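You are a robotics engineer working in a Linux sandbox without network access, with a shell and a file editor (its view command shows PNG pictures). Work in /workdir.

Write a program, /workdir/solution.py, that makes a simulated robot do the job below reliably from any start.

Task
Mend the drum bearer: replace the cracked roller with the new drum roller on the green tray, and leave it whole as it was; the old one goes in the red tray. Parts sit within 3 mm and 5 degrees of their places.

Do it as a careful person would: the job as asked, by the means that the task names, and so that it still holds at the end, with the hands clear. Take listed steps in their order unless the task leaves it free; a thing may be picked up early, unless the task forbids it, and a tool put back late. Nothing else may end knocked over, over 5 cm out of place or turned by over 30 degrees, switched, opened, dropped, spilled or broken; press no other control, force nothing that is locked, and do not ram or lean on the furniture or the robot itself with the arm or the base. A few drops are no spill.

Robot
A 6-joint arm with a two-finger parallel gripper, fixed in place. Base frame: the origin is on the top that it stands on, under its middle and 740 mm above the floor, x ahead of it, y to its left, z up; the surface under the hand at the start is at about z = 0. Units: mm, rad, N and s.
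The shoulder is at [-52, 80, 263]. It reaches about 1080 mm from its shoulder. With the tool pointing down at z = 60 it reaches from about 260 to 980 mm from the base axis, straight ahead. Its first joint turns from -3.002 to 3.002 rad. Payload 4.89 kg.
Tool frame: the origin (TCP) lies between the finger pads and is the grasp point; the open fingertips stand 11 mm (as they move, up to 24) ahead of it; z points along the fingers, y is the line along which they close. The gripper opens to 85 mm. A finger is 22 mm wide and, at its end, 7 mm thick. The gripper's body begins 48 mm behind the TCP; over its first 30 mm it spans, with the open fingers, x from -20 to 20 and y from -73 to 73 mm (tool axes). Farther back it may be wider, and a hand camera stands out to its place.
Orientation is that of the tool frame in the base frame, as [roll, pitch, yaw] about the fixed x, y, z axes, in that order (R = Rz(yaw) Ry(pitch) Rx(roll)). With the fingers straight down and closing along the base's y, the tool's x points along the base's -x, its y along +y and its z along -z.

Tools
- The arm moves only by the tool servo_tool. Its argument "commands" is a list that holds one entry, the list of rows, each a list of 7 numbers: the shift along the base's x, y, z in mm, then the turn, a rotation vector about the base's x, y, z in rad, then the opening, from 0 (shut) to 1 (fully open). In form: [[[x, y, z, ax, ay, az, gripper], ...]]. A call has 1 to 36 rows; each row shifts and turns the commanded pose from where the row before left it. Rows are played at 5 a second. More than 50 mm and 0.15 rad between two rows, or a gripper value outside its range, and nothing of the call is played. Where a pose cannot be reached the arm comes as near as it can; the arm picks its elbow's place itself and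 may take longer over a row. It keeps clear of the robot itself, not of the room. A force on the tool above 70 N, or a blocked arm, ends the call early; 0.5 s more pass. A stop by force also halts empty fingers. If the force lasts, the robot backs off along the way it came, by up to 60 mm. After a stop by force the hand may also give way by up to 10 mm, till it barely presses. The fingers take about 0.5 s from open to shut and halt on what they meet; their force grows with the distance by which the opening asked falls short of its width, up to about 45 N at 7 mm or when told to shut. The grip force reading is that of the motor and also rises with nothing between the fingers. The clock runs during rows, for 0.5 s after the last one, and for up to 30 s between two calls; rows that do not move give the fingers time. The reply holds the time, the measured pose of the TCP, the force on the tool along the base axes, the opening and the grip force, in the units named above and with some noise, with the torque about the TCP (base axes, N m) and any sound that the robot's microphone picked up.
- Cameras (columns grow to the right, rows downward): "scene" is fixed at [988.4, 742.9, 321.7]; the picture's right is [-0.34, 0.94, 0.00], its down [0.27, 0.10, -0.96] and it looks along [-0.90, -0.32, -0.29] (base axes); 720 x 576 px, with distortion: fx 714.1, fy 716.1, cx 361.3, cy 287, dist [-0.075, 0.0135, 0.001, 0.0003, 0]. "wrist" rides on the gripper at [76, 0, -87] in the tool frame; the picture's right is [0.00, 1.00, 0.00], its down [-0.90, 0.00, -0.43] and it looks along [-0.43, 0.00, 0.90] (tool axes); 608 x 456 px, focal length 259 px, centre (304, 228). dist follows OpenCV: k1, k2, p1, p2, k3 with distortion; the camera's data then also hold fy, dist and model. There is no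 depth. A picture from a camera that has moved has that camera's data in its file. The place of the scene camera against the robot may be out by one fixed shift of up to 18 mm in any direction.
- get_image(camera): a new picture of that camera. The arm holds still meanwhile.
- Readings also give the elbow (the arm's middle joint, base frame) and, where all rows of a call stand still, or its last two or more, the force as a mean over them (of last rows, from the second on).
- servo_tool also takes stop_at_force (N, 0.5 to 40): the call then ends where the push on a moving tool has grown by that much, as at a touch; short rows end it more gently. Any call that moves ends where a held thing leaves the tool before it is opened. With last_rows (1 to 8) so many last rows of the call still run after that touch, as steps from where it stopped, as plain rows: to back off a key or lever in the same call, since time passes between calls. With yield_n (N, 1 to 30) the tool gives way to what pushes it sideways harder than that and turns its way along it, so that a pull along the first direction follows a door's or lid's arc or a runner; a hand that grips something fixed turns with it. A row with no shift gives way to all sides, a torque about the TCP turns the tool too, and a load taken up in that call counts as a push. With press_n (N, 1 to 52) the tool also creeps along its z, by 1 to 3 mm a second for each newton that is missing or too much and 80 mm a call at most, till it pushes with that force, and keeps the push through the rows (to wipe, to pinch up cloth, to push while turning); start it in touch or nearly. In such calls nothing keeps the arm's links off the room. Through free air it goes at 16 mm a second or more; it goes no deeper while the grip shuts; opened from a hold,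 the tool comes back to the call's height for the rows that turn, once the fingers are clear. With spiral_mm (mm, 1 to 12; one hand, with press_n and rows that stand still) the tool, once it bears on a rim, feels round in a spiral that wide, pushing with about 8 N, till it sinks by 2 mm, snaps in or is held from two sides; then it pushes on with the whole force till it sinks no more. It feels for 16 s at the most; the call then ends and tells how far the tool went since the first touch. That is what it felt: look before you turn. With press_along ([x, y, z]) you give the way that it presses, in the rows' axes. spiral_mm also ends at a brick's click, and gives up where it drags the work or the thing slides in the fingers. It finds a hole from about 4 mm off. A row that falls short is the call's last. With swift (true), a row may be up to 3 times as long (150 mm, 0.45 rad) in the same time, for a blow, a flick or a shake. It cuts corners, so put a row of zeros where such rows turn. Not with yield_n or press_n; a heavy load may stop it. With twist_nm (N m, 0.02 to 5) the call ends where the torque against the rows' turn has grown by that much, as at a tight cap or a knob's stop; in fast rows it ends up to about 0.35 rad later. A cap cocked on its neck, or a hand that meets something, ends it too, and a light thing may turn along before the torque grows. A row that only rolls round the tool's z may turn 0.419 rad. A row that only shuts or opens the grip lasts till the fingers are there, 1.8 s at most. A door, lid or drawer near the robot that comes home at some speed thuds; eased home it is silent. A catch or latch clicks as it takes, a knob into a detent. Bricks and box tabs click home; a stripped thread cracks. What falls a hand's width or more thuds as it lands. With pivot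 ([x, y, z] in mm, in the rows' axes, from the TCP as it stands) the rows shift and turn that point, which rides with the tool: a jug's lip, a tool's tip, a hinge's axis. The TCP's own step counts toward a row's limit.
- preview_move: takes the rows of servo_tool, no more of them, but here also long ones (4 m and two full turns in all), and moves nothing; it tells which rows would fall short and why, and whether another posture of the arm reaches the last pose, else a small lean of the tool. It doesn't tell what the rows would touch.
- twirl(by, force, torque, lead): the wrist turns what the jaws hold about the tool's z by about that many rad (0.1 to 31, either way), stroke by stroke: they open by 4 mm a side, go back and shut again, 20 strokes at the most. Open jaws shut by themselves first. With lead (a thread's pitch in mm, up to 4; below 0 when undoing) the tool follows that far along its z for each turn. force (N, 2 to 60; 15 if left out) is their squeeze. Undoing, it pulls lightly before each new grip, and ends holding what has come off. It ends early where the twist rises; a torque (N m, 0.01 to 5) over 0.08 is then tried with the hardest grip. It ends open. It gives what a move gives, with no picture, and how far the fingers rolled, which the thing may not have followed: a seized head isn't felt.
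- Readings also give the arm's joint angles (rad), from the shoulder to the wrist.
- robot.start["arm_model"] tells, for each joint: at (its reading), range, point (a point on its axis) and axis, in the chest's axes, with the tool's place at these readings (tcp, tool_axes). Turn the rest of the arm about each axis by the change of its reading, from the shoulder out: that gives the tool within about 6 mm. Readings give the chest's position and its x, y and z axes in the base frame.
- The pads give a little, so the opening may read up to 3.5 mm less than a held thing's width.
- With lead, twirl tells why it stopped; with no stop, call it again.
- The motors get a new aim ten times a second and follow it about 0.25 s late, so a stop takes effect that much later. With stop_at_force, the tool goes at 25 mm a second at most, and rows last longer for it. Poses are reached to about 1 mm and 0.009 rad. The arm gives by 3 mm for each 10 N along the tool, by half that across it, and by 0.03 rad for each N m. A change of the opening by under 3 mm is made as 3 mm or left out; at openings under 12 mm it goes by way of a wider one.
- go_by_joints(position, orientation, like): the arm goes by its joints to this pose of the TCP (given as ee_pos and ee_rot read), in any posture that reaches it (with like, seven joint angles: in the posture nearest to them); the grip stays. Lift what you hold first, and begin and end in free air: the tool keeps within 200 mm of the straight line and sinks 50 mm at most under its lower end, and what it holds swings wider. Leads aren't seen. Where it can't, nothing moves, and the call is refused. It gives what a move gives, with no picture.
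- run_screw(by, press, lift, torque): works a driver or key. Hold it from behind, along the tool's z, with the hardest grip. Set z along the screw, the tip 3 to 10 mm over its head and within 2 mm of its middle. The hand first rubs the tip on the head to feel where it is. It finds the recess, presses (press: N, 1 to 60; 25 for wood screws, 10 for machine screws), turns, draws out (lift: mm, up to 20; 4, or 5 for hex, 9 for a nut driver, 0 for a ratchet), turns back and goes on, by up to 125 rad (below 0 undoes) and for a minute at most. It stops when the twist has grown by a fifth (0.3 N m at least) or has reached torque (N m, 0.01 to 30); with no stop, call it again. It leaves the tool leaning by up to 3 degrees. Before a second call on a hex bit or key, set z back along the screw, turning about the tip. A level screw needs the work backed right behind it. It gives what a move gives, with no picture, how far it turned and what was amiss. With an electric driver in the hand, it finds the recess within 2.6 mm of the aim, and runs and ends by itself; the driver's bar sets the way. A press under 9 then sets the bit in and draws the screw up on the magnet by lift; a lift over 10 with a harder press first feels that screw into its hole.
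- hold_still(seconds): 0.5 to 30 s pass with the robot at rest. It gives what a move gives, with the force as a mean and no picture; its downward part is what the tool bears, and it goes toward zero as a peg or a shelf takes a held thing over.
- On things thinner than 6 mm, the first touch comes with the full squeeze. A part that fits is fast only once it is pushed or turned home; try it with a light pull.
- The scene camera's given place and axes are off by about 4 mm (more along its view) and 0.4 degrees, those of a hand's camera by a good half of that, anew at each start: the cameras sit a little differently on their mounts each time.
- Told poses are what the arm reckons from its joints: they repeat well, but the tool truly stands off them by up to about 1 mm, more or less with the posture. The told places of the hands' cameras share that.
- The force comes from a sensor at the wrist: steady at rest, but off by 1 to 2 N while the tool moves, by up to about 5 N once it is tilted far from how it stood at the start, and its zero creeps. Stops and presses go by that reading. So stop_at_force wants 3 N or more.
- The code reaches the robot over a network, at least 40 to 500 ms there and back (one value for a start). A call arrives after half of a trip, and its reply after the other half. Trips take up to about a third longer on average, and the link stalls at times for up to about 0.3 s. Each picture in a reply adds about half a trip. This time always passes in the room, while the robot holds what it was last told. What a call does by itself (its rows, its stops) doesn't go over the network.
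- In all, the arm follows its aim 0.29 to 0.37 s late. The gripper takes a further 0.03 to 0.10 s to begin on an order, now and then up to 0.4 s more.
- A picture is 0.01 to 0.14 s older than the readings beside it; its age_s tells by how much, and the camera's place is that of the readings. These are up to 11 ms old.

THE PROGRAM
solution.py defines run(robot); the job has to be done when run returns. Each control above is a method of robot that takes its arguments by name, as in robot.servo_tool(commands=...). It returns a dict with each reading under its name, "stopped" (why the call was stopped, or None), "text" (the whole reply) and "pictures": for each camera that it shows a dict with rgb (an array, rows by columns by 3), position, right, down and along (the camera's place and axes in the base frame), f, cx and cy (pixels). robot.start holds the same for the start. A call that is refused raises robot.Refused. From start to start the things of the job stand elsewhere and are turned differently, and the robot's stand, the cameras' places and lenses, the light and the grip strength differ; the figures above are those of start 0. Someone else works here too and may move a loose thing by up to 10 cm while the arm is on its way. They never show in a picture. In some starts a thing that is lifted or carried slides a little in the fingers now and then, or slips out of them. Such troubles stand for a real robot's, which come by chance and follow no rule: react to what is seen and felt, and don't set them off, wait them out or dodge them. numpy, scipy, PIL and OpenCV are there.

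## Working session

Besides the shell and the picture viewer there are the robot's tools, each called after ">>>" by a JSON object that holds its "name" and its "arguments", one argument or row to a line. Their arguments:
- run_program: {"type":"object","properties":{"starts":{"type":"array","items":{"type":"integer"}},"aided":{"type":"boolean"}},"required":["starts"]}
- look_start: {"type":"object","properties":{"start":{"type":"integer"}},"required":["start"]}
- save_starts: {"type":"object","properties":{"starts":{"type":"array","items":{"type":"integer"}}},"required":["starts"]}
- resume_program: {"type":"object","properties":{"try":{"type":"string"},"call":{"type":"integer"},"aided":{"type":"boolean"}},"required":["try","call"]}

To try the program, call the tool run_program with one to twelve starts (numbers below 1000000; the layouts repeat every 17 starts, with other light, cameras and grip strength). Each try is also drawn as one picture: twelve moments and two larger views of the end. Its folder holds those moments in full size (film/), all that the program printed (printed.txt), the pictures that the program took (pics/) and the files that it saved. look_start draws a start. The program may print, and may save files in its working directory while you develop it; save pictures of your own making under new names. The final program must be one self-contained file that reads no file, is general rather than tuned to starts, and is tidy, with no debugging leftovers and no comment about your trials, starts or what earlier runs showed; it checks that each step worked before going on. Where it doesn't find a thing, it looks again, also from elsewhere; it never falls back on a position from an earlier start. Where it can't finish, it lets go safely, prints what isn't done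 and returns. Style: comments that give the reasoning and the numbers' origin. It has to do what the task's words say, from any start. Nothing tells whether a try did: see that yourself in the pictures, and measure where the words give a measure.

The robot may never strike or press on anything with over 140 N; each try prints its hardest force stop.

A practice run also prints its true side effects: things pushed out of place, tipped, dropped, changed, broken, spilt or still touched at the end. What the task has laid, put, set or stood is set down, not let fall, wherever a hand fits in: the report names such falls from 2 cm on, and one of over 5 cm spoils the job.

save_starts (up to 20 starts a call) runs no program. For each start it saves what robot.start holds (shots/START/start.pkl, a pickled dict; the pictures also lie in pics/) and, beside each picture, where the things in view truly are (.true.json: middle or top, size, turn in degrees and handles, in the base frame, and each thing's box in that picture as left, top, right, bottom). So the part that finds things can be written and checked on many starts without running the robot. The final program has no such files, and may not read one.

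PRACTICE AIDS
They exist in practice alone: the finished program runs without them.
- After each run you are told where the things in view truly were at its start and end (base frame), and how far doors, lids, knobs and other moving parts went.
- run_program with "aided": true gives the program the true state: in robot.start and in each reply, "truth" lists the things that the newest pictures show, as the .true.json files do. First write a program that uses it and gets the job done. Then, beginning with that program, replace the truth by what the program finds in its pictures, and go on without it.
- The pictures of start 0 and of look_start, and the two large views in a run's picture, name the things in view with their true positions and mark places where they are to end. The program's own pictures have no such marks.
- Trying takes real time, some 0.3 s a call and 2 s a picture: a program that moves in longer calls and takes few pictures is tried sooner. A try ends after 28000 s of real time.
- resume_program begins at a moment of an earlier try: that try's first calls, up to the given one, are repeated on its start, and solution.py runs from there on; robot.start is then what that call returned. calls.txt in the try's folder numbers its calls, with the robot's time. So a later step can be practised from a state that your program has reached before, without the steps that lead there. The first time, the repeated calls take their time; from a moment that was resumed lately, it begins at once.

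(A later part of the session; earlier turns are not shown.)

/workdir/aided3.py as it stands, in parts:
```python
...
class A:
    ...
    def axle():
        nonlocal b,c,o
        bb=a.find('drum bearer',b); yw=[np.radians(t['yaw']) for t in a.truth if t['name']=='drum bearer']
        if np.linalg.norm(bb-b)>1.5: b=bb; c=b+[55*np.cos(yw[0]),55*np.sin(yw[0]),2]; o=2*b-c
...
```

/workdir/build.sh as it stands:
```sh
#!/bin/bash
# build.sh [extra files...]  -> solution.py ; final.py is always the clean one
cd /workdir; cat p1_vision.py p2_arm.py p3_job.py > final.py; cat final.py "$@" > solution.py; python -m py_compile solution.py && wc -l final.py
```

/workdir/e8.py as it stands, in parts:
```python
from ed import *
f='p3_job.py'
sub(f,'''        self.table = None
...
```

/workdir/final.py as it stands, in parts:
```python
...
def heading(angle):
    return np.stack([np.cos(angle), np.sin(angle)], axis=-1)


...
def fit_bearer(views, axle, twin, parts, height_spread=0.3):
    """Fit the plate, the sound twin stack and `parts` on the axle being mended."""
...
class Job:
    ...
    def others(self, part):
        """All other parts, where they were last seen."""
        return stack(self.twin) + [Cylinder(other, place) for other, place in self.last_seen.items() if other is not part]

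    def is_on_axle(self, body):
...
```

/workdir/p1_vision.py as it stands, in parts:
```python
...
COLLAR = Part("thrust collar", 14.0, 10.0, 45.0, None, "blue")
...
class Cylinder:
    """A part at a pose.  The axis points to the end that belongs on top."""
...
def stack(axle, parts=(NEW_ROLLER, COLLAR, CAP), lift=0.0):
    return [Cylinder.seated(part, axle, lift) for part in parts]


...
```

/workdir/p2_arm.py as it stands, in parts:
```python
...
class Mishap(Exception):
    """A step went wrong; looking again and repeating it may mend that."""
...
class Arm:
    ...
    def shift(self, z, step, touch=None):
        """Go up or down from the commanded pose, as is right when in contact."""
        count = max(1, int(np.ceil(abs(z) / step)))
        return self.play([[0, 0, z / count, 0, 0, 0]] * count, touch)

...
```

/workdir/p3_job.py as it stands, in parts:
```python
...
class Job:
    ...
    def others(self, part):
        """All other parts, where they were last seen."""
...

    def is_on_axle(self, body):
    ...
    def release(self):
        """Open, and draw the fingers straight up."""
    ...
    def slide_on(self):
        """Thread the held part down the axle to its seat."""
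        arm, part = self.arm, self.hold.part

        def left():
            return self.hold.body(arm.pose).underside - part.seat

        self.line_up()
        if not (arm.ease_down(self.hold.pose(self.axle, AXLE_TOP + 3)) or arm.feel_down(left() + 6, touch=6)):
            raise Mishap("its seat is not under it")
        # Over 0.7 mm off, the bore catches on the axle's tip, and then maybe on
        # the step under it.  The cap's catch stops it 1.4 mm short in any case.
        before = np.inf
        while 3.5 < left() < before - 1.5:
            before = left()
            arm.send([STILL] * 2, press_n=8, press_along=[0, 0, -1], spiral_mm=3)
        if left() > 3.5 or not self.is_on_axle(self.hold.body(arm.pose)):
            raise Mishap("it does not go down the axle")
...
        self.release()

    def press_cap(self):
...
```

```bash
cd /workdir && python - <<'EOF'
p='p3_job.py'; s=open(p).read()
old='''            raise Mishap("it does not go down the axle")
        self.release()
'''
new='''            raise Mishap("it does not go down the axle")
        if part is COLLAR:
            # Caught between the opening pads and the roller, so light a ring can
            # be flicked off the axle.  From just over its seat it slides home.
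            arm.shift(3, 1.5)
        self.release()
'''
assert old in s; s=s.replace(old,new)
old='''        return stack(self.twin) + [Cylinder(other, place) for other, place in self.last_seen.items() if other is not part]
'''
new='''        loose = [Cylinder(other, place) for other, place in self.last_seen.items() if other is not part]
        return stack(self.twin) + loose
'''
assert old in s; s=s.replace(old,new)
open(p,'w').write(s)
EOF
sed -n 314,352p p3_job.py; awk 'length>120{print FILENAME": "FNR": "$0}' p1_vision.py p2_arm.py p3_job.py
```

```text
        things.append((self.plate.distance(points), PLATE_TOP))
        if not self.is_on_axle(body):
            # The axle's foot is 20 mm wide.
            things.append((np.linalg.norm(points[:, :2] - self.axle, axis=1) - 10, AXLE_TOP))
        return min(np.maximum(beside, points[:, 2] - top).min() for beside, top in things if top > body.underside + 4)

    def free_spots(self, part):
        """Places on the table with room for the open hand, the best first."""
        places, plate = self.table.places, self.plate
        good = plate.distance(places) > 55
        for other in self.others(part):
            good &= np.linalg.norm(places - other.centre[:2], axis=1) > other.part.radius + 55
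        # Best is near the axle, roomy, away from the leaflet, and far enough
        # from the base for the hand to lean either way.
        cost = (np.linalg.norm(places - self.axle, axis=1) - np.minimum(self.table.room, 110)
                + np.maximum(0, 80 - (places - plate.centre[:2]) @ heading(self.table.open_side))
                + np.maximum(0, 400 - np.linalg.norm(places - FIRST_JOINT, axis=1)))
        while good.any():
            spot = places[good][cost[good].argmin()]
            yield spot
            good &= np.linalg.norm(places - spot, axis=1) > 40

    # ---- picking up

    def plan_grasp(self, body, goal):
        """A grasp with room for the hand, from which it can also reach goal = (place, level).

        Returns the part, with the end that is to come up, and the hand's yaw, lean and shift aside.
        """
        leans = LEANS
        if UPRIGHT < body.tilt < np.pi - UPRIGHT:
            # Close across the tilt, with the top end toward the camera:
            # leaning forward then raises it.  Either end of a roller or collar will do.
            ends = [body, body.flipped()] if body.part is not CAP and body.tilt > 1 else [body]
            choices = sorted(((end, turn_for(body.centre, end.slope), 0) for end in ends), key=lambda c: abs(c[1]))
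            # If it has rolled against a wall or into a cramped place, any
            # grasp will do to carry it to a better one.
            sides = (np.pi, np.pi / 2, -np.pi / 2) if abs(body.axis[2]) < 0.3 else (np.pi,)
            choices += [(body, turn_for(body.centre, body.slope + side), 2) for side in sides]
p1_vision.py: 443:                 fits = [fit_bearer([view], twin + heading(angle), twin, parts, 6) for angle in np.arange(0, 2 * np.pi, 0.15)]
```

```bash
cd /workdir && cat p1_vision.py
```

```text
"""Replace the cracked roller of the drum bearer with the new one.

Each axle carries, from below, a roller, a thrust collar and a snap-on cap.
The program takes cap and collar off the cracked roller's axle and parks them
on the table, lays the cracked roller in the red tray, and builds the axle up
again with the new roller.

All four parts are plain cylinders of known size, so they are measured by
fitting their outlines to the edges in the hand camera's pictures.  Every move
of a part runs in one loop: look where it is, stop if that is its place,
otherwise fetch it and look again.  That loop also deals with a part that was
shifted by someone else or has slipped from the fingers.

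Units are mm, rad and N in the robot's base frame; the table is at z = 0.
"""
import copy
import re
from collections import namedtuple

import cv2
import numpy as np
from scipy import ndimage
from scipy.spatial.transform import Rotation

# ---------------------------------------------------------------- the things

# Sizes as measured on the parts.  `seat` is the height of the underside when
# the part sits on its axle, `disc` the radius of a roller's light face inside
# the tyre, `colour` the key by which View finds the part.  The cap's height is
# that of its wall; the shallow dome on top hardly shows in its outline.
Part = namedtuple("Part", "name radius height seat disc colour")
CAP = Part("axle cap", 10.0, 12.7, 55.0, None, "yellow")
COLLAR = Part("thrust collar", 14.0, 10.0, 45.0, None, "blue")
OLD_ROLLER = Part("cracked roller", 29.0, 22.0, 23.0, 22.1, "brown")
NEW_ROLLER = Part("new roller", 29.0, 22.0, 23.0, 22.1, "black")

AXLE_SPACING = 110.0
AXLE_TOP, CAP_TOP = 64.0, 69.0
PLATE_LENGTH, PLATE_WIDTH, PLATE_TOP = 220.0, 90.0, 12.0
TRAY_FLOOR, TRAY_RIM = 4.0, 20.0
UP = np.array([0.0, 0.0, 1.0])
UPRIGHT = 0.14      # a part that lies flat measures up to 0.08 rad of tilt


def unit(vector):
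    return vector / np.linalg.norm(vector, axis=-1, keepdims=True)


def heading(angle):
    return np.stack([np.cos(angle), np.sin(angle)], axis=-1)


def gap(a, b):
    """Distance between two places, seen from above."""
    return float(np.hypot(a[0] - b[0], a[1] - b[1]))


# ------------------------------------------------------------------ pictures

COLOURS = ("yellow", "blue", "red", "green")


class View:
    """One picture with its camera, in colours that make the table (1, 1, 1)."""

    def __init__(self, picture, covers=()):
        self.covers = list(covers)          # what stands between the camera and the scene
        self.told_origin = np.array(picture["position"], float)
        self.told_axes = np.array([picture[k] for k in ("right", "down", "along")], float)
        self.origin, self.axes = self.told_origin, self.told_axes
        self.focal = np.array([picture["f"], picture.get("fy", picture["f"])], float)
        self.middle = np.array([picture["cx"], picture["cy"]], float)
        # Only k1 matters: the other terms shift the picture's corner by 2 px.
        self.bend = float(picture["dist"][0]) if "dist" in picture else 0.0

        # A blur of 0.8 px calms the grain.  Most of the nearly grey pixels
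        # that are neither black nor burnt out show the table; dividing by
        # them removes the camera's colour cast and exposure.
        rgb = cv2.GaussianBlur(np.asarray(picture["rgb"], np.float32), (0, 0), 0.8)
        some = rgb[::4, ::4].reshape(-1, 3)
        level = some.mean(axis=1)
        grey = (level > 60) & (level < 245) & (np.ptp(some, axis=1) < 0.3 * level)
        rgb /= np.median(some[grey], axis=0) if grey.sum() > 200 else 170.0
        self.planes = r, g, b = cv2.split(rgb)
        # A colour's share is its lead over the other channels divided by the
        # brightness, so shade hardly changes it.  The 0.15 keeps the grain in
        # black from counting as colour.
        total = r + g + b + 0.15
        self.layers = {"yellow": (np.minimum(r, g) - b) / total, "blue": (b - np.maximum(r, g)) / total,
                       "red": (r - np.maximum(g, b)) / total, "green": (g - np.maximum(r, b)) / total,
                       "light": rgb.max(axis=2), "dark": -rgb.max(axis=2)}

    def mounted(self, error):
        """This view with the camera shifted and turned by `error` (own axes)."""
        view = copy.copy(self)
        view.origin = self.told_origin + error[:3] @ self.told_axes
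        view.axes = Rotation.from_rotvec(error[3:]).as_matrix() @ self.told_axes
        return view

    def behind(self, bodies):
        """This view with more things known to be in the way."""
        view = copy.copy(self)
        view.covers = self.covers + bodies
        return view

    def project(self, points):
        seen = (points - self.origin) @ self.axes.T
        flat = seen[..., :2] / np.maximum(seen[..., 2:], 1.0)
        if self.bend:
            flat = flat * (1 + self.bend * np.minimum((flat ** 2).sum(-1, keepdims=True), 1.0))
        return flat * self.focal + self.middle

    def ray(self, pixel):
        flat = (np.asarray(pixel) - self.middle) / self.focal
        return unit(np.append(flat / (1 + self.bend * (flat @ flat)), 1.0) @ self.axes)

    def on_level(self, pixel, z):
        """Where the pixel's ray meets the height z; None if it never does."""
        ray = self.ray(pixel)
        if ray[2] > -0.05:
            return None
        return self.origin + ray * (z - self.origin[2]) / ray[2]

    def shows(self, pixels, margin=2):
        rows, columns = self.planes[0].shape
        return np.all((pixels >= margin) & (pixels < [columns - 1 - margin, rows - 1 - margin]), axis=-1)

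    @staticmethod
    def sample(image, pixels):
        return ndimage.map_coordinates(np.asarray(image, np.float32), [pixels[..., 1], pixels[..., 0]],
                                       order=1, mode="nearest")

    def mask(self, colour):
        """The pixels of one colour.

        Cap, collar and trays have shares of 0.15 to 0.35 of their colours, the
        cracked roller 0.04 to 0.12 of yellow; the new tyre is grey and a third
        as light as the table.
        """
        share = {name: self.layers[name] for name in COLOURS}
        if colour == "brown":
            return (share["yellow"] > 0.022) & (share["red"] > 0) & (share["red"] < 0.17)
        if colour == "black":
            return (self.layers["light"] < 0.55) & (np.max(list(share.values()), axis=0) < 0.05)
        if colour == "yellow":
            return (share["yellow"] > 0.125) & (share["red"] < 0.12) & (share["green"] < 0.03)
        return share[colour] > 0.1

    def patches(self, colour):
        """Convex outlines of the connected patches of a colour, largest first."""
        mask = cv2.morphologyEx(self.mask(colour).astype(np.uint8), cv2.MORPH_OPEN, np.ones((2, 2), np.uint8))
        contours, _ = cv2.findContours(mask, cv2.RETR_EXTERNAL, cv2.CHAIN_APPROX_SIMPLE)
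        hulls = [cv2.convexHull(contour) for contour in contours]
        return sorted((h for h in hulls if cv2.contourArea(h) > 12), key=cv2.contourArea, reverse=True)

    def sightings(self, part, z):
        """Places at height z where a patch has the part's colour and about its size."""
        places = []
        for hull in self.patches(part.colour):
            moments = cv2.moments(hull)
            place = self.on_level(np.array([moments["m10"], moments["m01"]]) / moments["m00"], z)
            if place is not None:
                # From any side the cylinder covers about as much as a ball of its radius.
                sight = place - self.origin
                slant = unit(sight) @ self.axes[2]
                radius = np.sqrt(moments["m00"] / np.pi * slant ** 3) * np.linalg.norm(sight) / self.focal[0]
                if 0.55 < radius / part.radius < 1.6:
                    places.append(place)
        return places


# ------------------------------------------------------- fitting to the edges

# An edge of a body as a camera sees it: points and tangents in the body's own
# frame, and the layer that is higher on its inner side (None: either way).
Edge = namedtuple("Edge", "points tangents layer")


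class Cylinder:
    """A part at a pose.  The axis points to the end that belongs on top."""

    def __init__(self, part, centre, axis=UP):
        self.part, self.centre, self.axis = part, np.array(centre, float), unit(np.array(axis, float))
        # The shortest turn from upright to the axis; it varies smoothly as the
        # fit tilts the axis.  Upside down it is undefined, but the outline is the same.
        x, y, z = self.axis if self.axis[2] > -0.7 else -self.axis
        self.frame = np.array([[1 - x * x / (1 + z), -x * y / (1 + z), -x],
                               [-x * y / (1 + z), 1 - y * y / (1 + z), -y], [x, y, z]])

    @classmethod
    def seated(cls, part, axle, lift=0.0):
        return cls(part, [axle[0], axle[1], part.seat + part.height / 2 + lift])

    @property
    def tilt(self):
        return float(np.arccos(np.clip(self.axis[2], -1, 1)))

    @property
    def slope(self):
        """The compass direction in which the axis is tilted."""
        return float(np.arctan2(self.axis[1], self.axis[0]))

    @property
    def underside(self):
        """Height of the lowest point."""
        return self.centre[2] - self.part.height / 2 * abs(self.axis[2]) - self.part.radius * np.sin(self.tilt)

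    def flipped(self):
        return Cylinder(self.part, self.centre, -self.axis)

    def place(self, points):
        return self.centre + points @ self.frame

    def edges(self, view):
        # Blur makes a round outline look about 0.2 mm smaller than it is.
        radius, half = self.part.radius - 0.2, self.part.height / 2
        eye = self.frame @ (view.origin - self.centre)
        turn = np.linspace(0, 2 * np.pi, 48, endpoint=False)
        out = np.column_stack([heading(turn), 0 * turn])
        along = np.cross(UP, out)
        side_seen = out @ eye > radius
        points, tangents, discs = [], [], []
        for end in (1, -1):
            # A rim is on the outline where just one of its two faces is seen.
            end_seen = end * eye[2] > half
            points.append((out * radius + end * half * UP)[side_seen != end_seen])
            tangents.append(along[side_seen != end_seen])
            if self.part.disc and end * eye[2] - half > 0.3 * np.linalg.norm(eye):
                discs.append(Edge(out * self.part.disc + end * half * UP, along, "light"))
        if np.hypot(*eye[:2]) > radius + 0.3 * abs(eye[2]):
            # Seen from aslant, two straight flanks join the rims.
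            for sign in (1, -1):
                flank = np.arctan2(eye[1], eye[0]) + sign * np.arccos(radius / np.hypot(*eye[:2]))
                points.append([[*heading(flank) * radius, z] for z in np.linspace(-0.6, 0.6, 4) * half])
                tangents.append([UP] * 4)
        layer = "dark" if self.part.disc else self.part.colour
        return [Edge(np.vstack(points), np.vstack(tangents), layer)] + discs

    def hides(self, eye, points):
        """Which of the points lie behind this body, with 1.5 mm to spare."""
        start = (points - self.centre) @ self.frame.T
        way = self.frame @ (eye - self.centre) - start
        hidden = np.zeros(len(points), bool)
        for z in np.linspace(-0.5, 0.5, 5) * self.part.height:
            share = (z - start[:, 2]) / np.where(abs(way[:, 2]) > 1e-6, way[:, 2], 1e-6)
            crossing = start[:, :2] + share[:, None] * way[:, :2]
            # It must be 2 mm in front, so as not to hide what stands on it.
            hidden |= (share * np.linalg.norm(way, axis=1) > 2) & (np.hypot(*crossing.T) < self.part.radius + 1.5)
        return hidden


class Plate:
    """The top face of the bearer's plate, given by its two axles."""

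    def __init__(self, axle, other_axle, lift=0.0):
        self.centre = np.append((axle + other_axle) / 2, PLATE_TOP + lift)
        x, y = unit(axle - other_axle)
        self.frame = np.array([[x, y, 0], [-y, x, 0], UP])

    def place(self, points):
        return self.centre + points @ self.frame

    def edges(self, view):
        long = [[x * PLATE_LENGTH, y * PLATE_WIDTH, 0] for y in (-0.5, 0.5) for x in np.linspace(-0.47, 0.47, 24)]
        short = [[x * PLATE_LENGTH, y * PLATE_WIDTH, 0] for x in (-0.5, 0.5) for y in np.linspace(-0.42, 0.42, 8)]
        tangents = [[1, 0, 0]] * len(long) + [[0, 1, 0]] * len(short)
        # Bright steel mirrors the room, so it may be lighter or darker than the table.
        return [Edge(np.array(long + short), np.array(tangents, float), None)]

    def distance(self, places):
        """How far places lie outside the plate, seen from above."""
        local = (np.asarray(places)[..., :2] - self.centre[:2]) @ self.frame[:2, :2].T
        return np.linalg.norm(np.maximum(abs(local) - [PLATE_LENGTH / 2, PLATE_WIDTH / 2], 0), axis=-1)


Match = namedtuple("Match", "points normals targets sought")


def match(view, body, covers, reach):
    """Search the picture across the body's visible edges, `reach` px either way."""
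    steps = np.arange(-reach - 1.5, reach + 1.6, 0.5)
    middle = view.project(body.centre)
    points, normals, targets, sought = [], [], [], 0
    for edge in body.edges(view):
        world = body.place(edge.points)
        pixels = view.project(world)
        seen = view.shows(pixels)
        for cover in covers + view.covers:
            seen &= ~cover.hides(view.origin, world)
        along = unit(view.project(body.place(edge.points + 0.1 * edge.tangents)) - pixels + 1e-9)[seen]
        pixels = pixels[seen]
        normal = along[:, ::-1] * [1, -1]
        normal *= np.where(((pixels - middle) * normal).sum(axis=1) < 0, -1, 1)[:, None]
        lines = pixels[:, None] + steps[:, None] * normal[:, None]
        # Three parallel lines are averaged against the grain.
        lines = np.stack([lines + side * along[:, None] for side in (-1, 0, 1)])
        colours = np.stack([view.sample(plane, lines).mean(axis=0) for plane in view.planes], axis=-1)
        slope = np.linalg.norm(colours[:, 3:-1] - colours[:, 1:-3], axis=-1)
        # An edge lies where the colour changes fastest; it counts by how far the
        # body's own layer falls across it, with a mild liking for near ones.
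        fall = slope[:, 1:-1]
        if edge.layer:
            profile = view.sample(view.layers[edge.layer], lines).mean(axis=0)
            fall = profile[:, :-6] - profile[:, 6:]
        peaks = (slope[:, 1:-1] >= slope[:, :-2]) & (slope[:, 1:-1] > slope[:, 2:]) & (fall > 0.035)
        hit = np.flatnonzero(peaks.any(axis=1))
        best = (peaks * fall / (1 + (steps[3:-3] / reach) ** 2))[hit].argmax(axis=1)
        before, top, after = (slope[hit, best + k] for k in range(3))
        offset = steps[3:-3][best] + 0.25 * (before - after) / (before - 2 * top + after)
        points.append(edge.points[seen][hit])
        normals.append(normal[hit])
        targets.append((pixels[hit] * normal[hit]).sum(axis=1) + offset)
        sought += len(pixels)
    return Match(np.vstack(points), np.vstack(normals), np.concatenate(targets), sought)


def match_all(scene, reach):
    """`scene` lists (view, bodies); later bodies may hide earlier ones."""
    return [match(view, body, bodies[i + 1:], reach) for view, bodies in scene for i, body in enumerate(bodies)]


def misfits(scene, matches):
    pairs = [(view, body) for view, bodies in scene for body in bodies]
    return [(view.project(body.place(m.points)) * m.normals).sum(axis=1) - m.targets
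            for (view, body), m in zip(pairs, matches)]


def support(scene):
    """The share of the edge points that the pictures confirm to within a pixel."""
    matches = match_all(scene, 2)
    confirmed = sum((abs(misfit) < 1).sum() for misfit in misfits(scene, matches))
    return confirmed / max(30 * len(scene), sum(m.sought for m in matches))


def fit(scene_at, start, spread, reaches=(8, 4, 2, 2)):
    """Find the values for which scene_at(values) lies on the pictures' edges.

    Gauss-Newton with Cauchy weights, so that fingers and shadows don't pull.
    `spread` says how far each value may well be from `start`; it decides only
    what the pictures leave open.  Returns the values and their support.
    """
    start, spread = np.array(start, float), np.array(spread, float)
    values = start.copy()
    for reach in reaches:
        matches = match_all(scene_at(values), reach)
        now = np.concatenate(misfits(scene_at(values), matches))
        slopes = np.column_stack([(np.concatenate(misfits(scene_at(values + nudge), matches)) - now) * 100
                                  for nudge in np.diag(spread / 100)])
        drift, step = (values - start) / spread, np.zeros(len(start))
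        for width in (reach, reach / 2, reach / 4, reach / 4):
            weighted = slopes.T / (1 + ((now + slopes @ step) / width) ** 2)
            step = -np.linalg.solve(weighted @ slopes + np.eye(len(start)), weighted @ now + drift)
        values += step * spread
    return values, support(scene_at(values))


def stack(axle, parts=(NEW_ROLLER, COLLAR, CAP), lift=0.0):
    return [Cylinder.seated(part, axle, lift) for part in parts]


def fit_part(views, guess, spread, tilt_spread, reaches):
    """Fit a part's centre and axis, starting from the Cylinder `guess`."""
    def posed(values):
        return Cylinder(guess.part, values[:3], guess.axis + values[3:] @ guess.frame[:2])

    values, score = fit(lambda values: [(view, [posed(values)]) for view in views],
                        [*guess.centre, 0, 0], [*spread, tilt_spread, tilt_spread], reaches)
    return posed(values), score


def fit_held(view, guess, closing):
    """Fit a part between the pads, where it can only slide and swivel about `closing`."""
    across = unit(np.cross(closing, guess.axis))

    def posed(values):
        return Cylinder(guess.part, guess.centre + values[:3] @ [across, guess.axis, closing],
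                        guess.axis * np.cos(values[3]) + across * np.sin(values[3]))

    values, score = fit(lambda values: [(view, [posed(values)])], [0] * 4, [2, 2, 0.7, 0.1], (6, 3, 2, 2))
    return posed(values), score


# ------------------------------------------------------------- finding things

# True parts get a support of 0.75 to 1.  The leaflet's drawings stay under
# 0.35, and the clutter on the floor beside the table under 0.65.
CONFIRMED, CERTAIN = 0.5, 0.8


def looks_cracked(view, roller):
    """The cracked roller is brown and tan all over, a sound one black and white."""
    ring = np.column_stack([heading(np.linspace(0, 2 * np.pi, 24)) * 25.5, np.full(24, roller.part.height / 2)])
    return view.sample(view.mask("brown"), view.project(roller.place(ring))).mean() > 0.45


def closed_end_up(view, cap):
    """The cap with its axis toward its closed end; None if the view can't tell.

    The open end shows the bore, 9 mm wide and under half as light as the ring
    round it.  On the closed end the middle is as light as the rest.
    """
    sight = unit(view.origin - cap.centre)
    cap = cap if cap.axis @ sight > 0 else cap.flipped()
    middle = cap.centre + cap.axis * CAP.height / 2
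    circle = heading(np.linspace(0, 2 * np.pi, 16, endpoint=False)) @ cap.frame[:2]
    inner, outer = middle + 2 * circle, middle + 7.3 * circle
    if cap.axis @ sight < 0.45 or any(cover.hides(view.origin, inner).any() for cover in view.covers):
        return None
    bore, ring = (np.median(view.sample(view.layers["light"], view.project(points))) for points in (inner, outer))
    return cap.flipped() if bore < 0.72 * ring else cap


def sight_stacks(view):
    """Places of complete stacks (roller, collar, cap) in a picture."""
    fits = [fit(lambda axle: [(view, stack(axle))], place[:2], [10, 10], (4, 2, 2))
            for place in view.sightings(CAP, CAP.seat + CAP.height / 2)]
    return [axle for axle, score in sorted(fits, key=lambda f: -f[1]) if score > CONFIRMED]


def fit_bearer(views, axle, twin, parts, height_spread=0.3):
    """Fit the plate, the sound twin stack and `parts` on the axle being mended."""
    def axles(values):
        return values[:2] + AXLE_SPACING * heading(values[2]), values[:2]

    def scene_at(values):
        (axle, twin), lift = axles(values), values[3]
        bodies = [Plate(axle, twin, lift), *stack(twin, lift=lift), *stack(axle, parts, lift)]
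        return [(view, bodies) for view in views]

    values, score = fit(scene_at, [*twin, np.arctan2(*(axle - twin)[::-1]), 0], [5, 5, 0.15, height_spread])
    return *axles(values), score


def sight_bearer(views, parts):
    """The axle being mended and its twin, or None.

    Finds the sound stack, then tries the plate all round it.  The height is
    left free, as the camera may be up to 10 mm off along its view.
    """
    for view in views:
        for twin in sight_stacks(view):
            if not looks_cracked(view, stack(twin)[0]):
                fits = [fit_bearer([view], twin + heading(angle), twin, parts, 6) for angle in np.arange(0, 2 * np.pi, 0.15)]
                axle, twin, score = max(fits, key=lambda f: f[2])
                if score > 0.65 and (OLD_ROLLER not in parts or looks_cracked(view, stack(axle)[0])):
                    return axle, twin
    return None


def sight_tray(view, colour):
    """Outline of as much of a tray (260 x 220 mm) as the picture shows, or None."""
    for hull in view.patches(colour)[:4]:
        corners = [view.on_level(pixel, TRAY_RIM / 2) for pixel in hull[:, 0]]
        if all(corner is not None for corner in corners):
            outline = np.array(corners, np.float32)[:, :2].copy()
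            if cv2.contourArea(outline) > 12000 and max(cv2.minAreaRect(outline)[1]) < 330:
                return outline
    return None


def middle_of(outline):
    moments = cv2.moments(outline)
    return np.array([moments["m10"], moments["m01"]]) / moments["m00"]


def tray_hints(view, colour):
    outline = sight_tray(view, colour)
    return [] if outline is None else [middle_of(outline)]


def depth_in(outline, place):
    """How far a place lies inside an outline; negative outside."""
    return cv2.pointPolygonTest(outline, (float(place[0]), float(place[1])), True)


def measure(part, views, places, believable):
    """The part's pose in two or more views, or None.

    Starts from the given places and from every patch of the part's colour:
    upright first, and on its side if that doesn't fit well.
    believable(body, support) has the last word on each fit.
    """
    def attempts(guesses):
        fits = [fit_part(views, guess, [12, 12, 12], 0.3, (10, 5, 2, 2)) for guess in guesses]
        return [(body if body.axis[2] >= 0 else body.flipped(), score) for body, score in fits
                if believable(body, score)
                and (not part.disc or any(looks_cracked(view, body) for view in views) == (part is OLD_ROLLER))]

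    def seen_at(z):
        return [place for view in views for place in view.sightings(part, z)]

    fits = attempts(Cylinder(part, place) for place in [*places, *seen_at(part.height / 2 + TRAY_FLOOR)])
    if not any(score > 0.9 and body.tilt < UPRIGHT for body, score in fits):
        fits += attempts(Cylinder(part, place, [*heading(angle), rise]) for place in seen_at(part.radius + 2)
                         for angle in np.arange(6) * np.pi / 3 for rise in (0.1, 1.0))
    return max(fits, key=lambda f: f[1], default=[None])[0]


class Table:
    """Where the table round the bearer is bare, on a 4 mm grid.

    Bare is what is grey, about as light as the table and free of edges.  The
    plate counts as bare, since its shape is known anyway.
    """

    def __init__(self, views, plate):
        steps = np.arange(-320, 321, 4.0)
        grid = np.stack([*np.meshgrid(plate.centre[0] + steps, plate.centre[1] + steps),
                         np.zeros((len(steps),) * 2)], axis=-1)
        bare = plate.distance(grid) < 30
        for view in views:
            pixels = view.project(grid)
            light = view.sample(view.layers["light"], pixels)
            colour = np.max([view.sample(view.layers[name], pixels) for name in COLOURS], axis=0)
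            contrast = ndimage.maximum_filter(light, 3) - ndimage.minimum_filter(light, 3)
            bare |= view.shows(pixels) & (abs(light - 1) < 0.45) & (colour < 0.04) & (contrast < 0.1)
        room = 4 * ndimage.distance_transform_edt(np.pad(bare, 1))[1:-1, 1:-1]
        # Half of the open hand is 50 mm wide at the fingertips.  The leaflet's
        # blank fields are smaller than that, so they drop out here too.
        self.places, self.room = grid[room > 55][:, :2], room[room > 55]
        # The leaflet stands close on one side of the bearer; the other is open.
        weights = (self.room - 55) * (plate.distance(self.places) > 55)
        x, y = weights @ (self.places - plate.centre[:2])
        self.open_side = float(np.arctan2(y, x))

    def covers(self, place):
        return bool(np.any(np.linalg.norm(self.places - place[:2], axis=1) < self.room + 10))
```

```bash
cd /workdir && python - <<'EOF'
p='p1_vision.py'; s=open(p).read()
old='''                fits = [fit_bearer([view], twin + heading(angle), twin, parts, 6) for angle in np.arange(0, 2 * np.pi, 0.15)]
'''
new='''                fits = [fit_bearer([view], twin + heading(angle), twin, parts, 6)
                        for angle in np.arange(0, 2 * np.pi, 0.15)]
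'''
assert old in s; open(p,'w').write(s.replace(old,new))
EOF
./build.sh && cmp final.py solution.py && python -m pyflakes solution.py 2>&1 | head
```

```text
1386 final.py
python3.13: No module named pyflakes
```

>>> {"name": "run_program", "arguments": {
  "starts": [29,30,31,32,33,34,35,36,37,38,39,40]
}}

```text
start 29: the program ran to its end; ended at 289 s after 197 calls; force stops 0; side effects: none; picture: runs/037_start29/film.png
truly, at the start (base frame, mm): drum bearer middle [197.0, 467.0, 32.0], turned 68.0 degrees; drum roller middle [177.0, 416.0, 34.0], turned 68.0 degrees; thrust collar middle [177.0, 416.0, 50.0], turned 68.0 degrees; drum roller middle [-26.0, 345.0, 15.0], turned 54.0 degrees; thrust collar middle [218.0, 518.0, 50.0], turned 68.0 degrees; axle cap middle [177.0, 416.0, 62.0], turned 68.0 degrees; axle cap middle [218.0, 518.0, 62.0], turned 68.0 degrees; cracked roller middle [218.0, 518.0, 34.0], turned 68.0 degrees; bearer scrap top [353.0, 753.0, 4.0], turned 49.0 degrees
truly, at the end (base frame, mm): drum bearer middle [197.0, 467.0, 32.0], turned 68.0 degrees; drum roller middle [177.0, 416.0, 34.0], turned 68.0 degrees; thrust collar middle [177.0, 416.0, 50.0], turned 68.0 degrees; drum roller middle [217.0, 518.0, 34.0], turned 22.0 degrees; thrust collar middle [218.0, 518.0, 50.0], turned 67.0 degrees; axle cap middle [177.0, 416.0, 62.0], turned 68.0 degrees; axle cap middle [218.0, 518.0, 62.0], turned 67.0 degrees; cracked roller middle [339.0, 721.0, 15.0], turned 63.0 degrees; bearer scrap top [353.0, 754.0, 4.0], turned 49.0 degrees; bearer leaflet middle [-29.0, 704.0, 133.0], turned 45.0 degrees; red tray middle [353.0, 754.0, 10.0], turned 49.0 degrees; green tray middle [-67.0, 325.0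, 7.0], turned 54.0 degrees
Done: find the bearer, the red tray and the new roller.
Done: take off the axle cap.
Done: take off the thrust collar.
Done: lay the cracked roller in the red tray.
Done: fit the new roller.
Done: fit the thrust collar.
Done: snap on the axle cap.
Done: check the red tray and get clear.

start 30: the program ran to its end; ended at 307 s after 247 calls; force stops 0; side effects: none; picture: runs/037_start30/film.png
truly, at the start (base frame, mm): drum bearer middle [304.0, -378.0, 32.0], turned -78.0 degrees; drum roller middle [293.0, -324.0, 34.0], turned -78.0 degrees; thrust collar middle [293.0, -324.0, 50.0], turned -78.0 degrees; drum roller middle [253.0, -85.0, 15.0], turned -78.0 degrees; thrust collar middle [316.0, -432.0, 50.0], turned -78.0 degrees; axle cap middle [293.0, -324.0, 62.0], turned -78.0 degrees; axle cap middle [316.0, -432.0, 62.0], turned -78.0 degrees; cracked roller middle [316.0, -432.0, 34.0], turned -78.0 degrees; bearer scrap top [316.0, -693.0, 4.0], turned -111.0 degrees
truly, at the end (base frame, mm): drum bearer middle [304.0, -378.0, 32.0], turned -78.0 degrees; drum roller middle [293.0, -324.0, 34.0], turned -78.0 degrees; thrust collar middle [293.0, -324.0, 50.0], turned -78.0 degrees; drum roller middle [316.0, -432.0, 34.0], turned -113.0 degrees; thrust collar middle [315.0, -431.0, 50.0], turned -75.0 degrees; axle cap middle [293.0, -324.0, 62.0], turned -78.0 degrees; axle cap middle [316.0, -432.0, 62.0], turned -79.0 degrees; cracked roller middle [314.0, -685.0, 15.0], turned -88.0 degrees; bearer scrap top [316.0, -693.0, 4.0], turned -111.0 degrees; bearer leaflet middle [547.0, -304.0, 133.0], turned -90.0 degrees; red tray middle [316.0, -693.0, 10.0], turned -111.0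 degrees; green tray middle [263.0, -42.0, 7.0], turned -78.0 degrees
Done: find the bearer, the red tray and the new roller.
Done: take off the axle cap.
Done: take off the thrust collar.
Done: lay the cracked roller in the red tray.
Done: fit the new roller.
Done: fit the thrust collar.
Done: snap on the axle cap.
Done: check the red tray and get clear.

start 31: the program ran to its end; ended at 369 s after 227 calls; force stops 0; side effects: none; picture: runs/037_start31/film.png
truly, at the start (base frame, mm): drum bearer middle [324.0, -271.0, 32.0], turned -103.0 degrees; drum roller middle [337.0, -217.0, 34.0], turned -103.0 degrees; thrust collar middle [337.0, -217.0, 50.0], turned -103.0 degrees; drum roller middle [268.0, -10.0, 15.0], turned -94.0 degrees; thrust collar middle [311.0, -324.0, 50.0], turned -103.0 degrees; axle cap middle [337.0, -217.0, 62.0], turned -103.0 degrees; axle cap middle [311.0, -324.0, 62.0], turned -103.0 degrees; cracked roller middle [311.0, -324.0, 34.0], turned -103.0 degrees; bearer scrap top [258.0, -576.0, 4.0], turned -112.0 degrees; red tray middle [258.0, -576.0, 10.0], turned -112.0 degrees
truly, at the end (base frame, mm): drum bearer middle [323.0, -271.0, 32.0], turned -104.0 degrees; drum roller middle [336.0, -218.0, 34.0], turned -104.0 degrees; thrust collar middle [336.0, -218.0, 50.0], turned -104.0 degrees; drum roller middle [310.0, -325.0, 34.0], turned -144.0 degrees; thrust collar middle [310.0, -325.0, 50.0], turned -97.0 degrees; axle cap middle [336.0, -218.0, 62.0], turned -104.0 degrees; axle cap middle [310.0, -325.0, 62.0], turned -103.0 degrees; cracked roller middle [262.0, -550.0, 15.0], turned -122.0 degrees; bearer scrap top [258.0, -576.0, 4.0], turned -112.0 degrees; bearer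 leaflet middle [538.0, -313.0, 133.0], turned -90.0 degrees; red tray middle [258.0, -576.0, 10.0], turned -112.0 degrees; green tray middle [290.0, 28.0, 7.0], turned -94.0 degrees
Done: find the bearer, the red tray and the new roller.
Done: take off the axle cap.
Done: take off the thrust collar.
Done: lay the cracked roller in the red tray.
Done: fit the new roller.
Done: fit the thrust collar.
Done: snap on the axle cap.
Done: check the red tray and get clear.

start 32: the program ran to its end; ended at 317 s after 225 calls; force stops 0; side effects: none; picture: runs/037_start32/film.png
truly, at the start (base frame, mm): drum bearer middle [193.0, 454.0, 32.0], turned 59.0 degrees; drum roller middle [164.0, 407.0, 34.0], turned 59.0 degrees; thrust collar middle [164.0, 407.0, 50.0], turned 59.0 degrees; drum roller middle [-44.0, 354.0, 15.0], turned 46.0 degrees; thrust collar middle [221.0, 501.0, 50.0], turned 59.0 degrees; axle cap middle [164.0, 407.0, 62.0], turned 59.0 degrees; axle cap middle [221.0, 501.0, 62.0], turned 59.0 degrees; cracked roller middle [221.0, 501.0, 34.0], turned 59.0 degrees; bearer scrap top [357.0, 736.0, 4.0], turned 46.0 degrees; red tray middle [357.0, 736.0, 10.0], turned 46.0 degrees; bearer leaflet middle [-73.0, 699.0, 133.0], turned 45.0 degrees
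truly, at the end (base frame, mm): drum bearer middle [193.0, 454.0, 32.0], turned 59.0 degrees; drum roller middle [164.0, 407.0, 34.0], turned 59.0 degrees; thrust collar middle [164.0, 407.0, 50.0], turned 59.0 degrees; drum roller middle [221.0, 501.0, 34.0], turned 16.0 degrees; thrust collar middle [221.0, 501.0, 50.0], turned 60.0 degrees; axle cap middle [164.0, 407.0, 62.0], turned 59.0 degrees; axle cap middle [221.0, 501.0, 62.0], turned 56.0 degrees; cracked roller middle [345.0, 706.0, 15.0], turned 55.0 degrees; bearer scrap top [357.0, 736.0, 4.0], turned 46.0 degrees; red tray middle [357.0, 736.0, 10.0], turned 46.0 degrees; bearer leaflet middle [-73.0, 699.0, 133.0], turned 45.0 degrees; green tray middle [-86.0, 339.0, 7.0], turned 46.0 degrees
Done: find the bearer, the red tray and the new roller.
Done: take off the axle cap.
Done: take off the thrust collar.
Done: lay the cracked roller in the red tray.
The new roller: it sits askew in the fingers; trying again.
Done: fit the new roller.
Done: fit the thrust collar.
Done: snap on the axle cap.
Done: check the red tray and get clear.

start 33: the program ran to its end; ended at 381 s after 205 calls; force stops 0; side effects: none; picture: runs/037_start33/film.png
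truly, at the start (base frame, mm): drum bearer middle [551.0, -415.0, 32.0], turned -4.0 degrees; drum roller middle [496.0, -412.0, 34.0], turned -4.0 degrees; thrust collar middle [496.0, -412.0, 50.0], turned -4.0 degrees; drum roller middle [257.0, -235.0, 15.0], turned 2.0 degrees; thrust collar middle [606.0, -419.0, 50.0], turned -4.0 degrees; axle cap middle [496.0, -412.0, 62.0], turned -4.0 degrees; axle cap middle [606.0, -419.0, 62.0], turned -4.0 degrees; cracked roller middle [606.0, -419.0, 34.0], turned -4.0 degrees; bearer scrap top [697.0, -210.0, 4.0], turned 2.0 degrees; green tray middle [217.0, -216.0, 7.0], turned 2.0 degrees
truly, at the end (base frame, mm): drum bearer middle [551.0, -415.0, 32.0], turned -4.0 degrees; drum roller middle [497.0, -411.0, 34.0], turned -4.0 degrees; thrust collar middle [497.0, -411.0, 50.0], turned -4.0 degrees; drum roller middle [607.0, -418.0, 34.0], turned 31.0 degrees; thrust collar middle [606.0, -418.0, 50.0], turned 1.0 degrees; axle cap middle [497.0, -411.0, 62.0], turned -4.0 degrees; axle cap middle [606.0, -418.0, 62.0], turned -5.0 degrees; cracked roller middle [702.0, -206.0, 15.0], turned 16.0 degrees; bearer scrap top [697.0, -210.0, 4.0], turned 2.0 degrees; red tray middle [697.0, -210.0, 10.0], turned 2.0 degrees
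Done: find the bearer, the red tray and the new roller.
Done: take off the axle cap.
Done: take off the thrust collar.
Done: lay the cracked roller in the red tray.
Done: fit the new roller.
Done: fit the thrust collar.
Done: snap on the axle cap.
Done: check the red tray and get clear.

start 34: the program ran to its end; ended at 296 s after 201 calls; force stops 0; side effects: none; picture: runs/037_start34/film.png
truly, at the start (base frame, mm): drum bearer middle [97.0, 428.0, 32.0], turned 41.0 degrees; drum roller middle [56.0, 392.0, 34.0], turned 41.0 degrees; thrust collar middle [56.0, 392.0, 50.0], turned 41.0 degrees; drum roller middle [-86.0, 268.0, 15.0], turned 53.0 degrees; thrust collar middle [139.0, 464.0, 50.0], turned 41.0 degrees; axle cap middle [56.0, 392.0, 62.0], turned 41.0 degrees; axle cap middle [139.0, 464.0, 62.0], turned 41.0 degrees; cracked roller middle [139.0, 464.0, 34.0], turned 41.0 degrees; bearer scrap top [291.0, 692.0, 4.0], turned 30.0 degrees; bearer leaflet middle [-165.0, 583.0, 133.0], turned 41.0 degrees; red tray middle [291.0, 692.0, 10.0], turned 30.0 degrees
truly, at the end (base frame, mm): drum bearer middle [97.0, 428.0, 32.0], turned 41.0 degrees; drum roller middle [56.0, 391.0, 34.0], turned 41.0 degrees; thrust collar middle [56.0, 391.0, 50.0], turned 41.0 degrees; drum roller middle [138.0, 464.0, 34.0], turned 18.0 degrees; thrust collar middle [138.0, 463.0, 50.0], turned 36.0 degrees; axle cap middle [56.0, 391.0, 62.0], turned 41.0 degrees; axle cap middle [139.0, 464.0, 62.0], turned 42.0 degrees; cracked roller middle [281.0, 663.0, 15.0], turned 33.0 degrees; bearer scrap top [291.0, 692.0, 4.0], turned 30.0 degrees; red tray middle [291.0, 692.0, 10.0], turned 30.0 degrees; bearer leaflet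 middle [-165.0, 583.0, 133.0], turned 41.0 degrees; green tray middle [-126.0, 248.0, 7.0], turned 53.0 degrees
Done: find the bearer, the red tray and the new roller.
Done: take off the axle cap.
Done: take off the thrust collar.
Done: lay the cracked roller in the red tray.
Done: fit the new roller.
Done: fit the thrust collar.
Done: snap on the axle cap.
Done: check the red tray and get clear.

start 35: the program ran to its end; ended at 343 s after 241 calls; force stops 0; side effects: none; picture: runs/037_start35/film.png
truly, at the start (base frame, mm): drum bearer middle [314.0, -360.0, 32.0], turned -85.0 degrees; drum roller middle [310.0, -305.0, 34.0], turned -85.0 degrees; thrust collar middle [310.0, -305.0, 50.0], turned -85.0 degrees; drum roller middle [256.0, -90.0, 15.0], turned -98.0 degrees; thrust collar middle [319.0, -415.0, 50.0], turned -85.0 degrees; axle cap middle [310.0, -305.0, 62.0], turned -85.0 degrees; axle cap middle [319.0, -415.0, 62.0], turned -85.0 degrees; cracked roller middle [319.0, -415.0, 34.0], turned -85.0 degrees; bearer scrap top [250.0, -649.0, 4.0], turned -85.0 degrees; red tray middle [250.0, -649.0, 10.0], turned -85.0 degrees
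truly, at the end (base frame, mm): drum bearer middle [314.0, -360.0, 32.0], turned -85.0 degrees; drum roller middle [310.0, -305.0, 34.0], turned -85.0 degrees; thrust collar middle [310.0, -305.0, 50.0], turned -85.0 degrees; drum roller middle [319.0, -415.0, 34.0], turned -130.0 degrees; thrust collar middle [319.0, -415.0, 50.0], turned -85.0 degrees; axle cap middle [310.0, -305.0, 62.0], turned -85.0 degrees; axle cap middle [319.0, -415.0, 62.0], turned -82.0 degrees; cracked roller middle [251.0, -656.0, 15.0], turned -105.0 degrees; bearer scrap top [250.0, -649.0, 4.0], turned -85.0 degrees; bearer leaflet middle [534.0, -470.0, 133.0], turned -89.0 degrees; red tray middle [250.0, -649.0, 10.0], turned -85.0 degrees; green tray middle [280.0, -53.0, 7.0], turned -98.0 degrees
Done: find the bearer, the red tray and the new roller.
Done: take off the axle cap.
Done: take off the thrust collar.
The cracked roller: it sits askew in the fingers; trying again.
Done: lay the cracked roller in the red tray.
Done: fit the new roller.
Done: fit the thrust collar.
Done: snap on the axle cap.
Done: check the red tray and get clear.

start 36: the program ran to its end; ended at 300 s after 197 calls; force stops 0; side effects: none; picture: runs/037_start36/film.png
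truly, at the start (base frame, mm): drum bearer middle [483.0, -348.0, 32.0], turned 46.0 degrees; drum roller middle [445.0, -388.0, 34.0], turned 46.0 degrees; thrust collar middle [445.0, -388.0, 50.0], turned 46.0 degrees; drum roller middle [258.0, -239.0, 15.0], turned 0.0 degrees; thrust collar middle [521.0, -308.0, 50.0], turned 46.0 degrees; axle cap middle [445.0, -388.0, 62.0], turned 46.0 degrees; axle cap middle [521.0, -308.0, 62.0], turned 46.0 degrees; cracked roller middle [521.0, -308.0, 34.0], turned 46.0 degrees; bearer scrap top [773.0, -221.0, 4.0], turned 1.0 degrees; bearer leaflet middle [494.0, 40.0, 133.0], turned 1.0 degrees; green tray middle [219.0, -219.0, 7.0], turned 0.0 degrees
truly, at the end (base frame, mm): drum bearer middle [483.0, -348.0, 32.0], turned 46.0 degrees; drum roller middle [445.0, -388.0, 34.0], turned 46.0 degrees; thrust collar middle [445.0, -388.0, 50.0], turned 46.0 degrees; drum roller middle [520.0, -308.0, 34.0], turned 17.0 degrees; thrust collar middle [521.0, -308.0, 50.0], turned 44.0 degrees; axle cap middle [445.0, -388.0, 62.0], turned 46.0 degrees; axle cap middle [521.0, -308.0, 62.0], turned 45.0 degrees; cracked roller middle [734.0, -220.0, 15.0], turned 62.0 degrees; red tray middle [773.0, -221.0, 10.0], turned 1.0 degrees; bearer leaflet middle [494.0, 40.0, 133.0], turned 1.0 degrees; green tray middle [218.0, -219.0, 7.0], turned 0.0 degrees
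Done: find the bearer, the red tray and the new roller.
Done: take off the axle cap.
Done: take off the thrust collar.
Done: lay the cracked roller in the red tray.
Done: fit the new roller.
Done: fit the thrust collar.
Done: snap on the axle cap.
Done: check the red tray and get clear.

start 37: the program ran to its end; ended at 308 s after 202 calls; force stops 0; side effects: none; picture: runs/037_start37/film.png
truly, at the start (base frame, mm): drum bearer middle [73.0, 440.0, 32.0], turned 23.0 degrees; drum roller middle [23.0, 418.0, 34.0], turned 23.0 degrees; thrust collar middle [23.0, 418.0, 50.0], turned 23.0 degrees; drum roller middle [-116.0, 241.0, 15.0], turned 55.0 degrees; thrust collar middle [124.0, 461.0, 50.0], turned 23.0 degrees; axle cap middle [23.0, 418.0, 62.0], turned 23.0 degrees; axle cap middle [124.0, 461.0, 62.0], turned 23.0 degrees; cracked roller middle [124.0, 461.0, 34.0], turned 23.0 degrees; bearer scrap top [283.0, 656.0, 4.0], turned 47.0 degrees; bearer leaflet middle [-119.0, 615.0, 133.0], turned 42.0 degrees; red tray middle [283.0, 656.0, 10.0], turned 47.0 degrees
truly, at the end (base frame, mm): drum bearer middle [74.0, 439.0, 32.0], turned 23.0 degrees; drum roller middle [23.0, 418.0, 34.0], turned 23.0 degrees; thrust collar middle [23.0, 418.0, 50.0], turned 23.0 degrees; drum roller middle [124.0, 460.0, 34.0], turned 26.0 degrees; thrust collar middle [124.0, 460.0, 50.0], turned 60.0 degrees; axle cap middle [23.0, 418.0, 62.0], turned 23.0 degrees; axle cap middle [124.0, 461.0, 62.0], turned 23.0 degrees; cracked roller middle [286.0, 662.0, 15.0], turned 12.0 degrees; bearer scrap top [283.0, 656.0, 4.0], turned 47.0 degrees; bearer leaflet middle [-119.0, 615.0, 133.0], turned 42.0 degrees; red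 tray middle [283.0, 656.0, 10.0], turned 47.0 degrees; green tray middle [-155.0, 219.0, 7.0], turned 55.0 degrees
Done: find the bearer, the red tray and the new roller.
Done: take off the axle cap.
Done: take off the thrust collar.
Done: lay the cracked roller in the red tray.
Done: fit the new roller.
Done: fit the thrust collar.
Done: snap on the axle cap.
Done: check the red tray and get clear.

start 38: the program ran to its end; ended at 412 s after 261 calls; force stops 0; side effects: none; picture: runs/037_start38/film.png
truly, at the start (base frame, mm): drum bearer middle [189.0, 464.0, 32.0], turned 58.0 degrees; drum roller middle [160.0, 417.0, 34.0], turned 58.0 degrees; thrust collar middle [160.0, 417.0, 50.0], turned 58.0 degrees; drum roller middle [-65.0, 332.0, 15.0], turned 49.0 degrees; thrust collar middle [219.0, 510.0, 50.0], turned 58.0 degrees; axle cap middle [160.0, 417.0, 62.0], turned 58.0 degrees; axle cap middle [219.0, 510.0, 62.0], turned 58.0 degrees; cracked roller middle [219.0, 510.0, 34.0], turned 58.0 degrees; bearer scrap top [345.0, 732.0, 4.0], turned 38.0 degrees; red tray middle [345.0, 732.0, 10.0], turned 38.0 degrees; bearer leaflet middle [-60.0, 701.0, 133.0], turned 48.0 degrees
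truly, at the end (base frame, mm): drum bearer middle [189.0, 464.0, 32.0], turned 58.0 degrees; drum roller middle [160.0, 417.0, 34.0], turned 58.0 degrees; thrust collar middle [160.0, 417.0, 50.0], turned 58.0 degrees; drum roller middle [219.0, 511.0, 34.0], turned 16.0 degrees; thrust collar middle [219.0, 511.0, 50.0], turned 45.0 degrees; axle cap middle [160.0, 417.0, 62.0], turned 58.0 degrees; axle cap middle [219.0, 510.0, 62.0], turned 55.0 degrees; cracked roller middle [340.0, 754.0, 15.0], turned -91.0 degrees; bearer scrap top [345.0, 733.0, 4.0], turned 38.0 degrees; red tray middle [345.0, 733.0, 10.0], turned 38.0 degrees; bearer leaflet middle [-60.0, 701.0, 133.0], turned 48.0 degrees; green tray middle [-106.0, 314.0, 7.0], turned 49.0 degrees
Done: find the bearer, the red tray and the new roller.
Done: take off the axle cap.
Done: take off the thrust collar.
The cracked roller: it slipped in the fingers; trying again.
Done: lay the cracked roller in the red tray.
The new roller: it slipped in the fingers; trying again.
Done: fit the new roller.
Done: fit the thrust collar.
Done: snap on the axle cap.
Done: check the red tray and get clear.

start 39: the program ran to its end; ended at 397 s after 241 calls; force stops 0; side effects: none; picture: runs/037_start39/film.png
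truly, at the start (base frame, mm): drum bearer middle [70.0, 448.0, 32.0], turned 53.0 degrees; drum roller middle [37.0, 404.0, 34.0], turned 53.0 degrees; thrust collar middle [37.0, 404.0, 50.0], turned 53.0 degrees; drum roller middle [-115.0, 251.0, 15.0], turned 43.0 degrees; thrust collar middle [103.0, 492.0, 50.0], turned 53.0 degrees; axle cap middle [37.0, 404.0, 62.0], turned 53.0 degrees; axle cap middle [103.0, 492.0, 62.0], turned 53.0 degrees; cracked roller middle [103.0, 492.0, 34.0], turned 53.0 degrees; bearer scrap top [298.0, 660.0, 4.0], turned 61.0 degrees; red tray middle [298.0, 660.0, 10.0], turned 61.0 degrees; bearer leaflet middle [-79.0, 678.0, 133.0], turned 49.0 degrees
truly, at the end (base frame, mm): drum bearer middle [70.0, 448.0, 32.0], turned 53.0 degrees; drum roller middle [37.0, 404.0, 34.0], turned 53.0 degrees; thrust collar middle [37.0, 404.0, 50.0], turned 53.0 degrees; drum roller middle [103.0, 492.0, 34.0], turned 3.0 degrees; thrust collar middle [103.0, 492.0, 50.0], turned 58.0 degrees; axle cap middle [37.0, 404.0, 62.0], turned 53.0 degrees; axle cap middle [103.0, 492.0, 62.0], turned 54.0 degrees; cracked roller middle [258.0, 623.0, 15.0], turned 34.0 degrees; bearer scrap top [298.0, 660.0, 4.0], turned 61.0 degrees; bearer leaflet middle [-79.0, 678.0, 133.0], turned 49.0 degrees; red tray middle [298.0, 660.0, 10.0], turned 61.0 degrees; green tray middle [-158.0, 238.0, 7.0], turned 43.0 degrees
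Done: find the bearer, the red tray and the new roller.
Done: take off the axle cap.
Done: take off the thrust collar.
The cracked roller: it slipped in the fingers; trying again.
The cracked roller: it binds on the axle; trying again.
The cracked roller: it slipped in the fingers; trying again.
The cracked roller: it slipped in the fingers; trying again.
Done: lay the cracked roller in the red tray.
Done: fit the new roller.
Done: fit the thrust collar.
Done: snap on the axle cap.
Done: check the red tray and get clear.

start 40: the program ran to its end; ended at 296 s after 227 calls; force stops 0; side effects: none; picture: runs/037_start40/film.png
truly, at the start (base frame, mm): drum bearer middle [400.0, 24.0, 32.0], turned -79.0 degrees; drum roller middle [389.0, 78.0, 34.0], turned -79.0 degrees; thrust collar middle [389.0, 78.0, 50.0], turned -79.0 degrees; drum roller middle [195.0, 169.0, 15.0], turned -36.0 degrees; thrust collar middle [410.0, -30.0, 50.0], turned -79.0 degrees; axle cap middle [389.0, 78.0, 62.0], turned -79.0 degrees; axle cap middle [410.0, -30.0, 62.0], turned -79.0 degrees; cracked roller middle [410.0, -30.0, 34.0], turned -79.0 degrees; bearer scrap top [626.0, -216.0, 4.0], turned -55.0 degrees; red tray middle [626.0, -216.0, 10.0], turned -55.0 degrees; bearer leaflet middle [596.0, 172.0, 133.0], turned -43.0 degrees
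truly, at the end (base frame, mm): drum bearer middle [400.0, 24.0, 32.0], turned -79.0 degrees; drum roller middle [389.0, 78.0, 34.0], turned -79.0 degrees; thrust collar middle [389.0, 78.0, 50.0], turned -79.0 degrees; drum roller middle [410.0, -31.0, 34.0], turned -92.0 degrees; thrust collar middle [411.0, -30.0, 50.0], turned -80.0 degrees; axle cap middle [389.0, 78.0, 62.0], turned -79.0 degrees; axle cap middle [410.0, -30.0, 62.0], turned -78.0 degrees; cracked roller middle [602.0, -221.0, 15.0], turned -96.0 degrees; bearer scrap top [626.0, -216.0, 4.0], turned -55.0 degrees; bearer leaflet middle [596.0, 172.0, 133.0], turned -43.0 degrees; red tray middle [626.0, -216.0, 10.0], turned -55.0 degrees; green tray middle [174.0, 209.0, 7.0], turned -36.0 degrees
Done: find the bearer, the red tray and the new roller.
Done: take off the axle cap.
Done: take off the thrust collar.
Done: lay the cracked roller in the red tray.
Done: fit the new roller.
Done: fit the thrust collar.
Done: snap on the axle cap.
Done: check the red tray and get clear.
```

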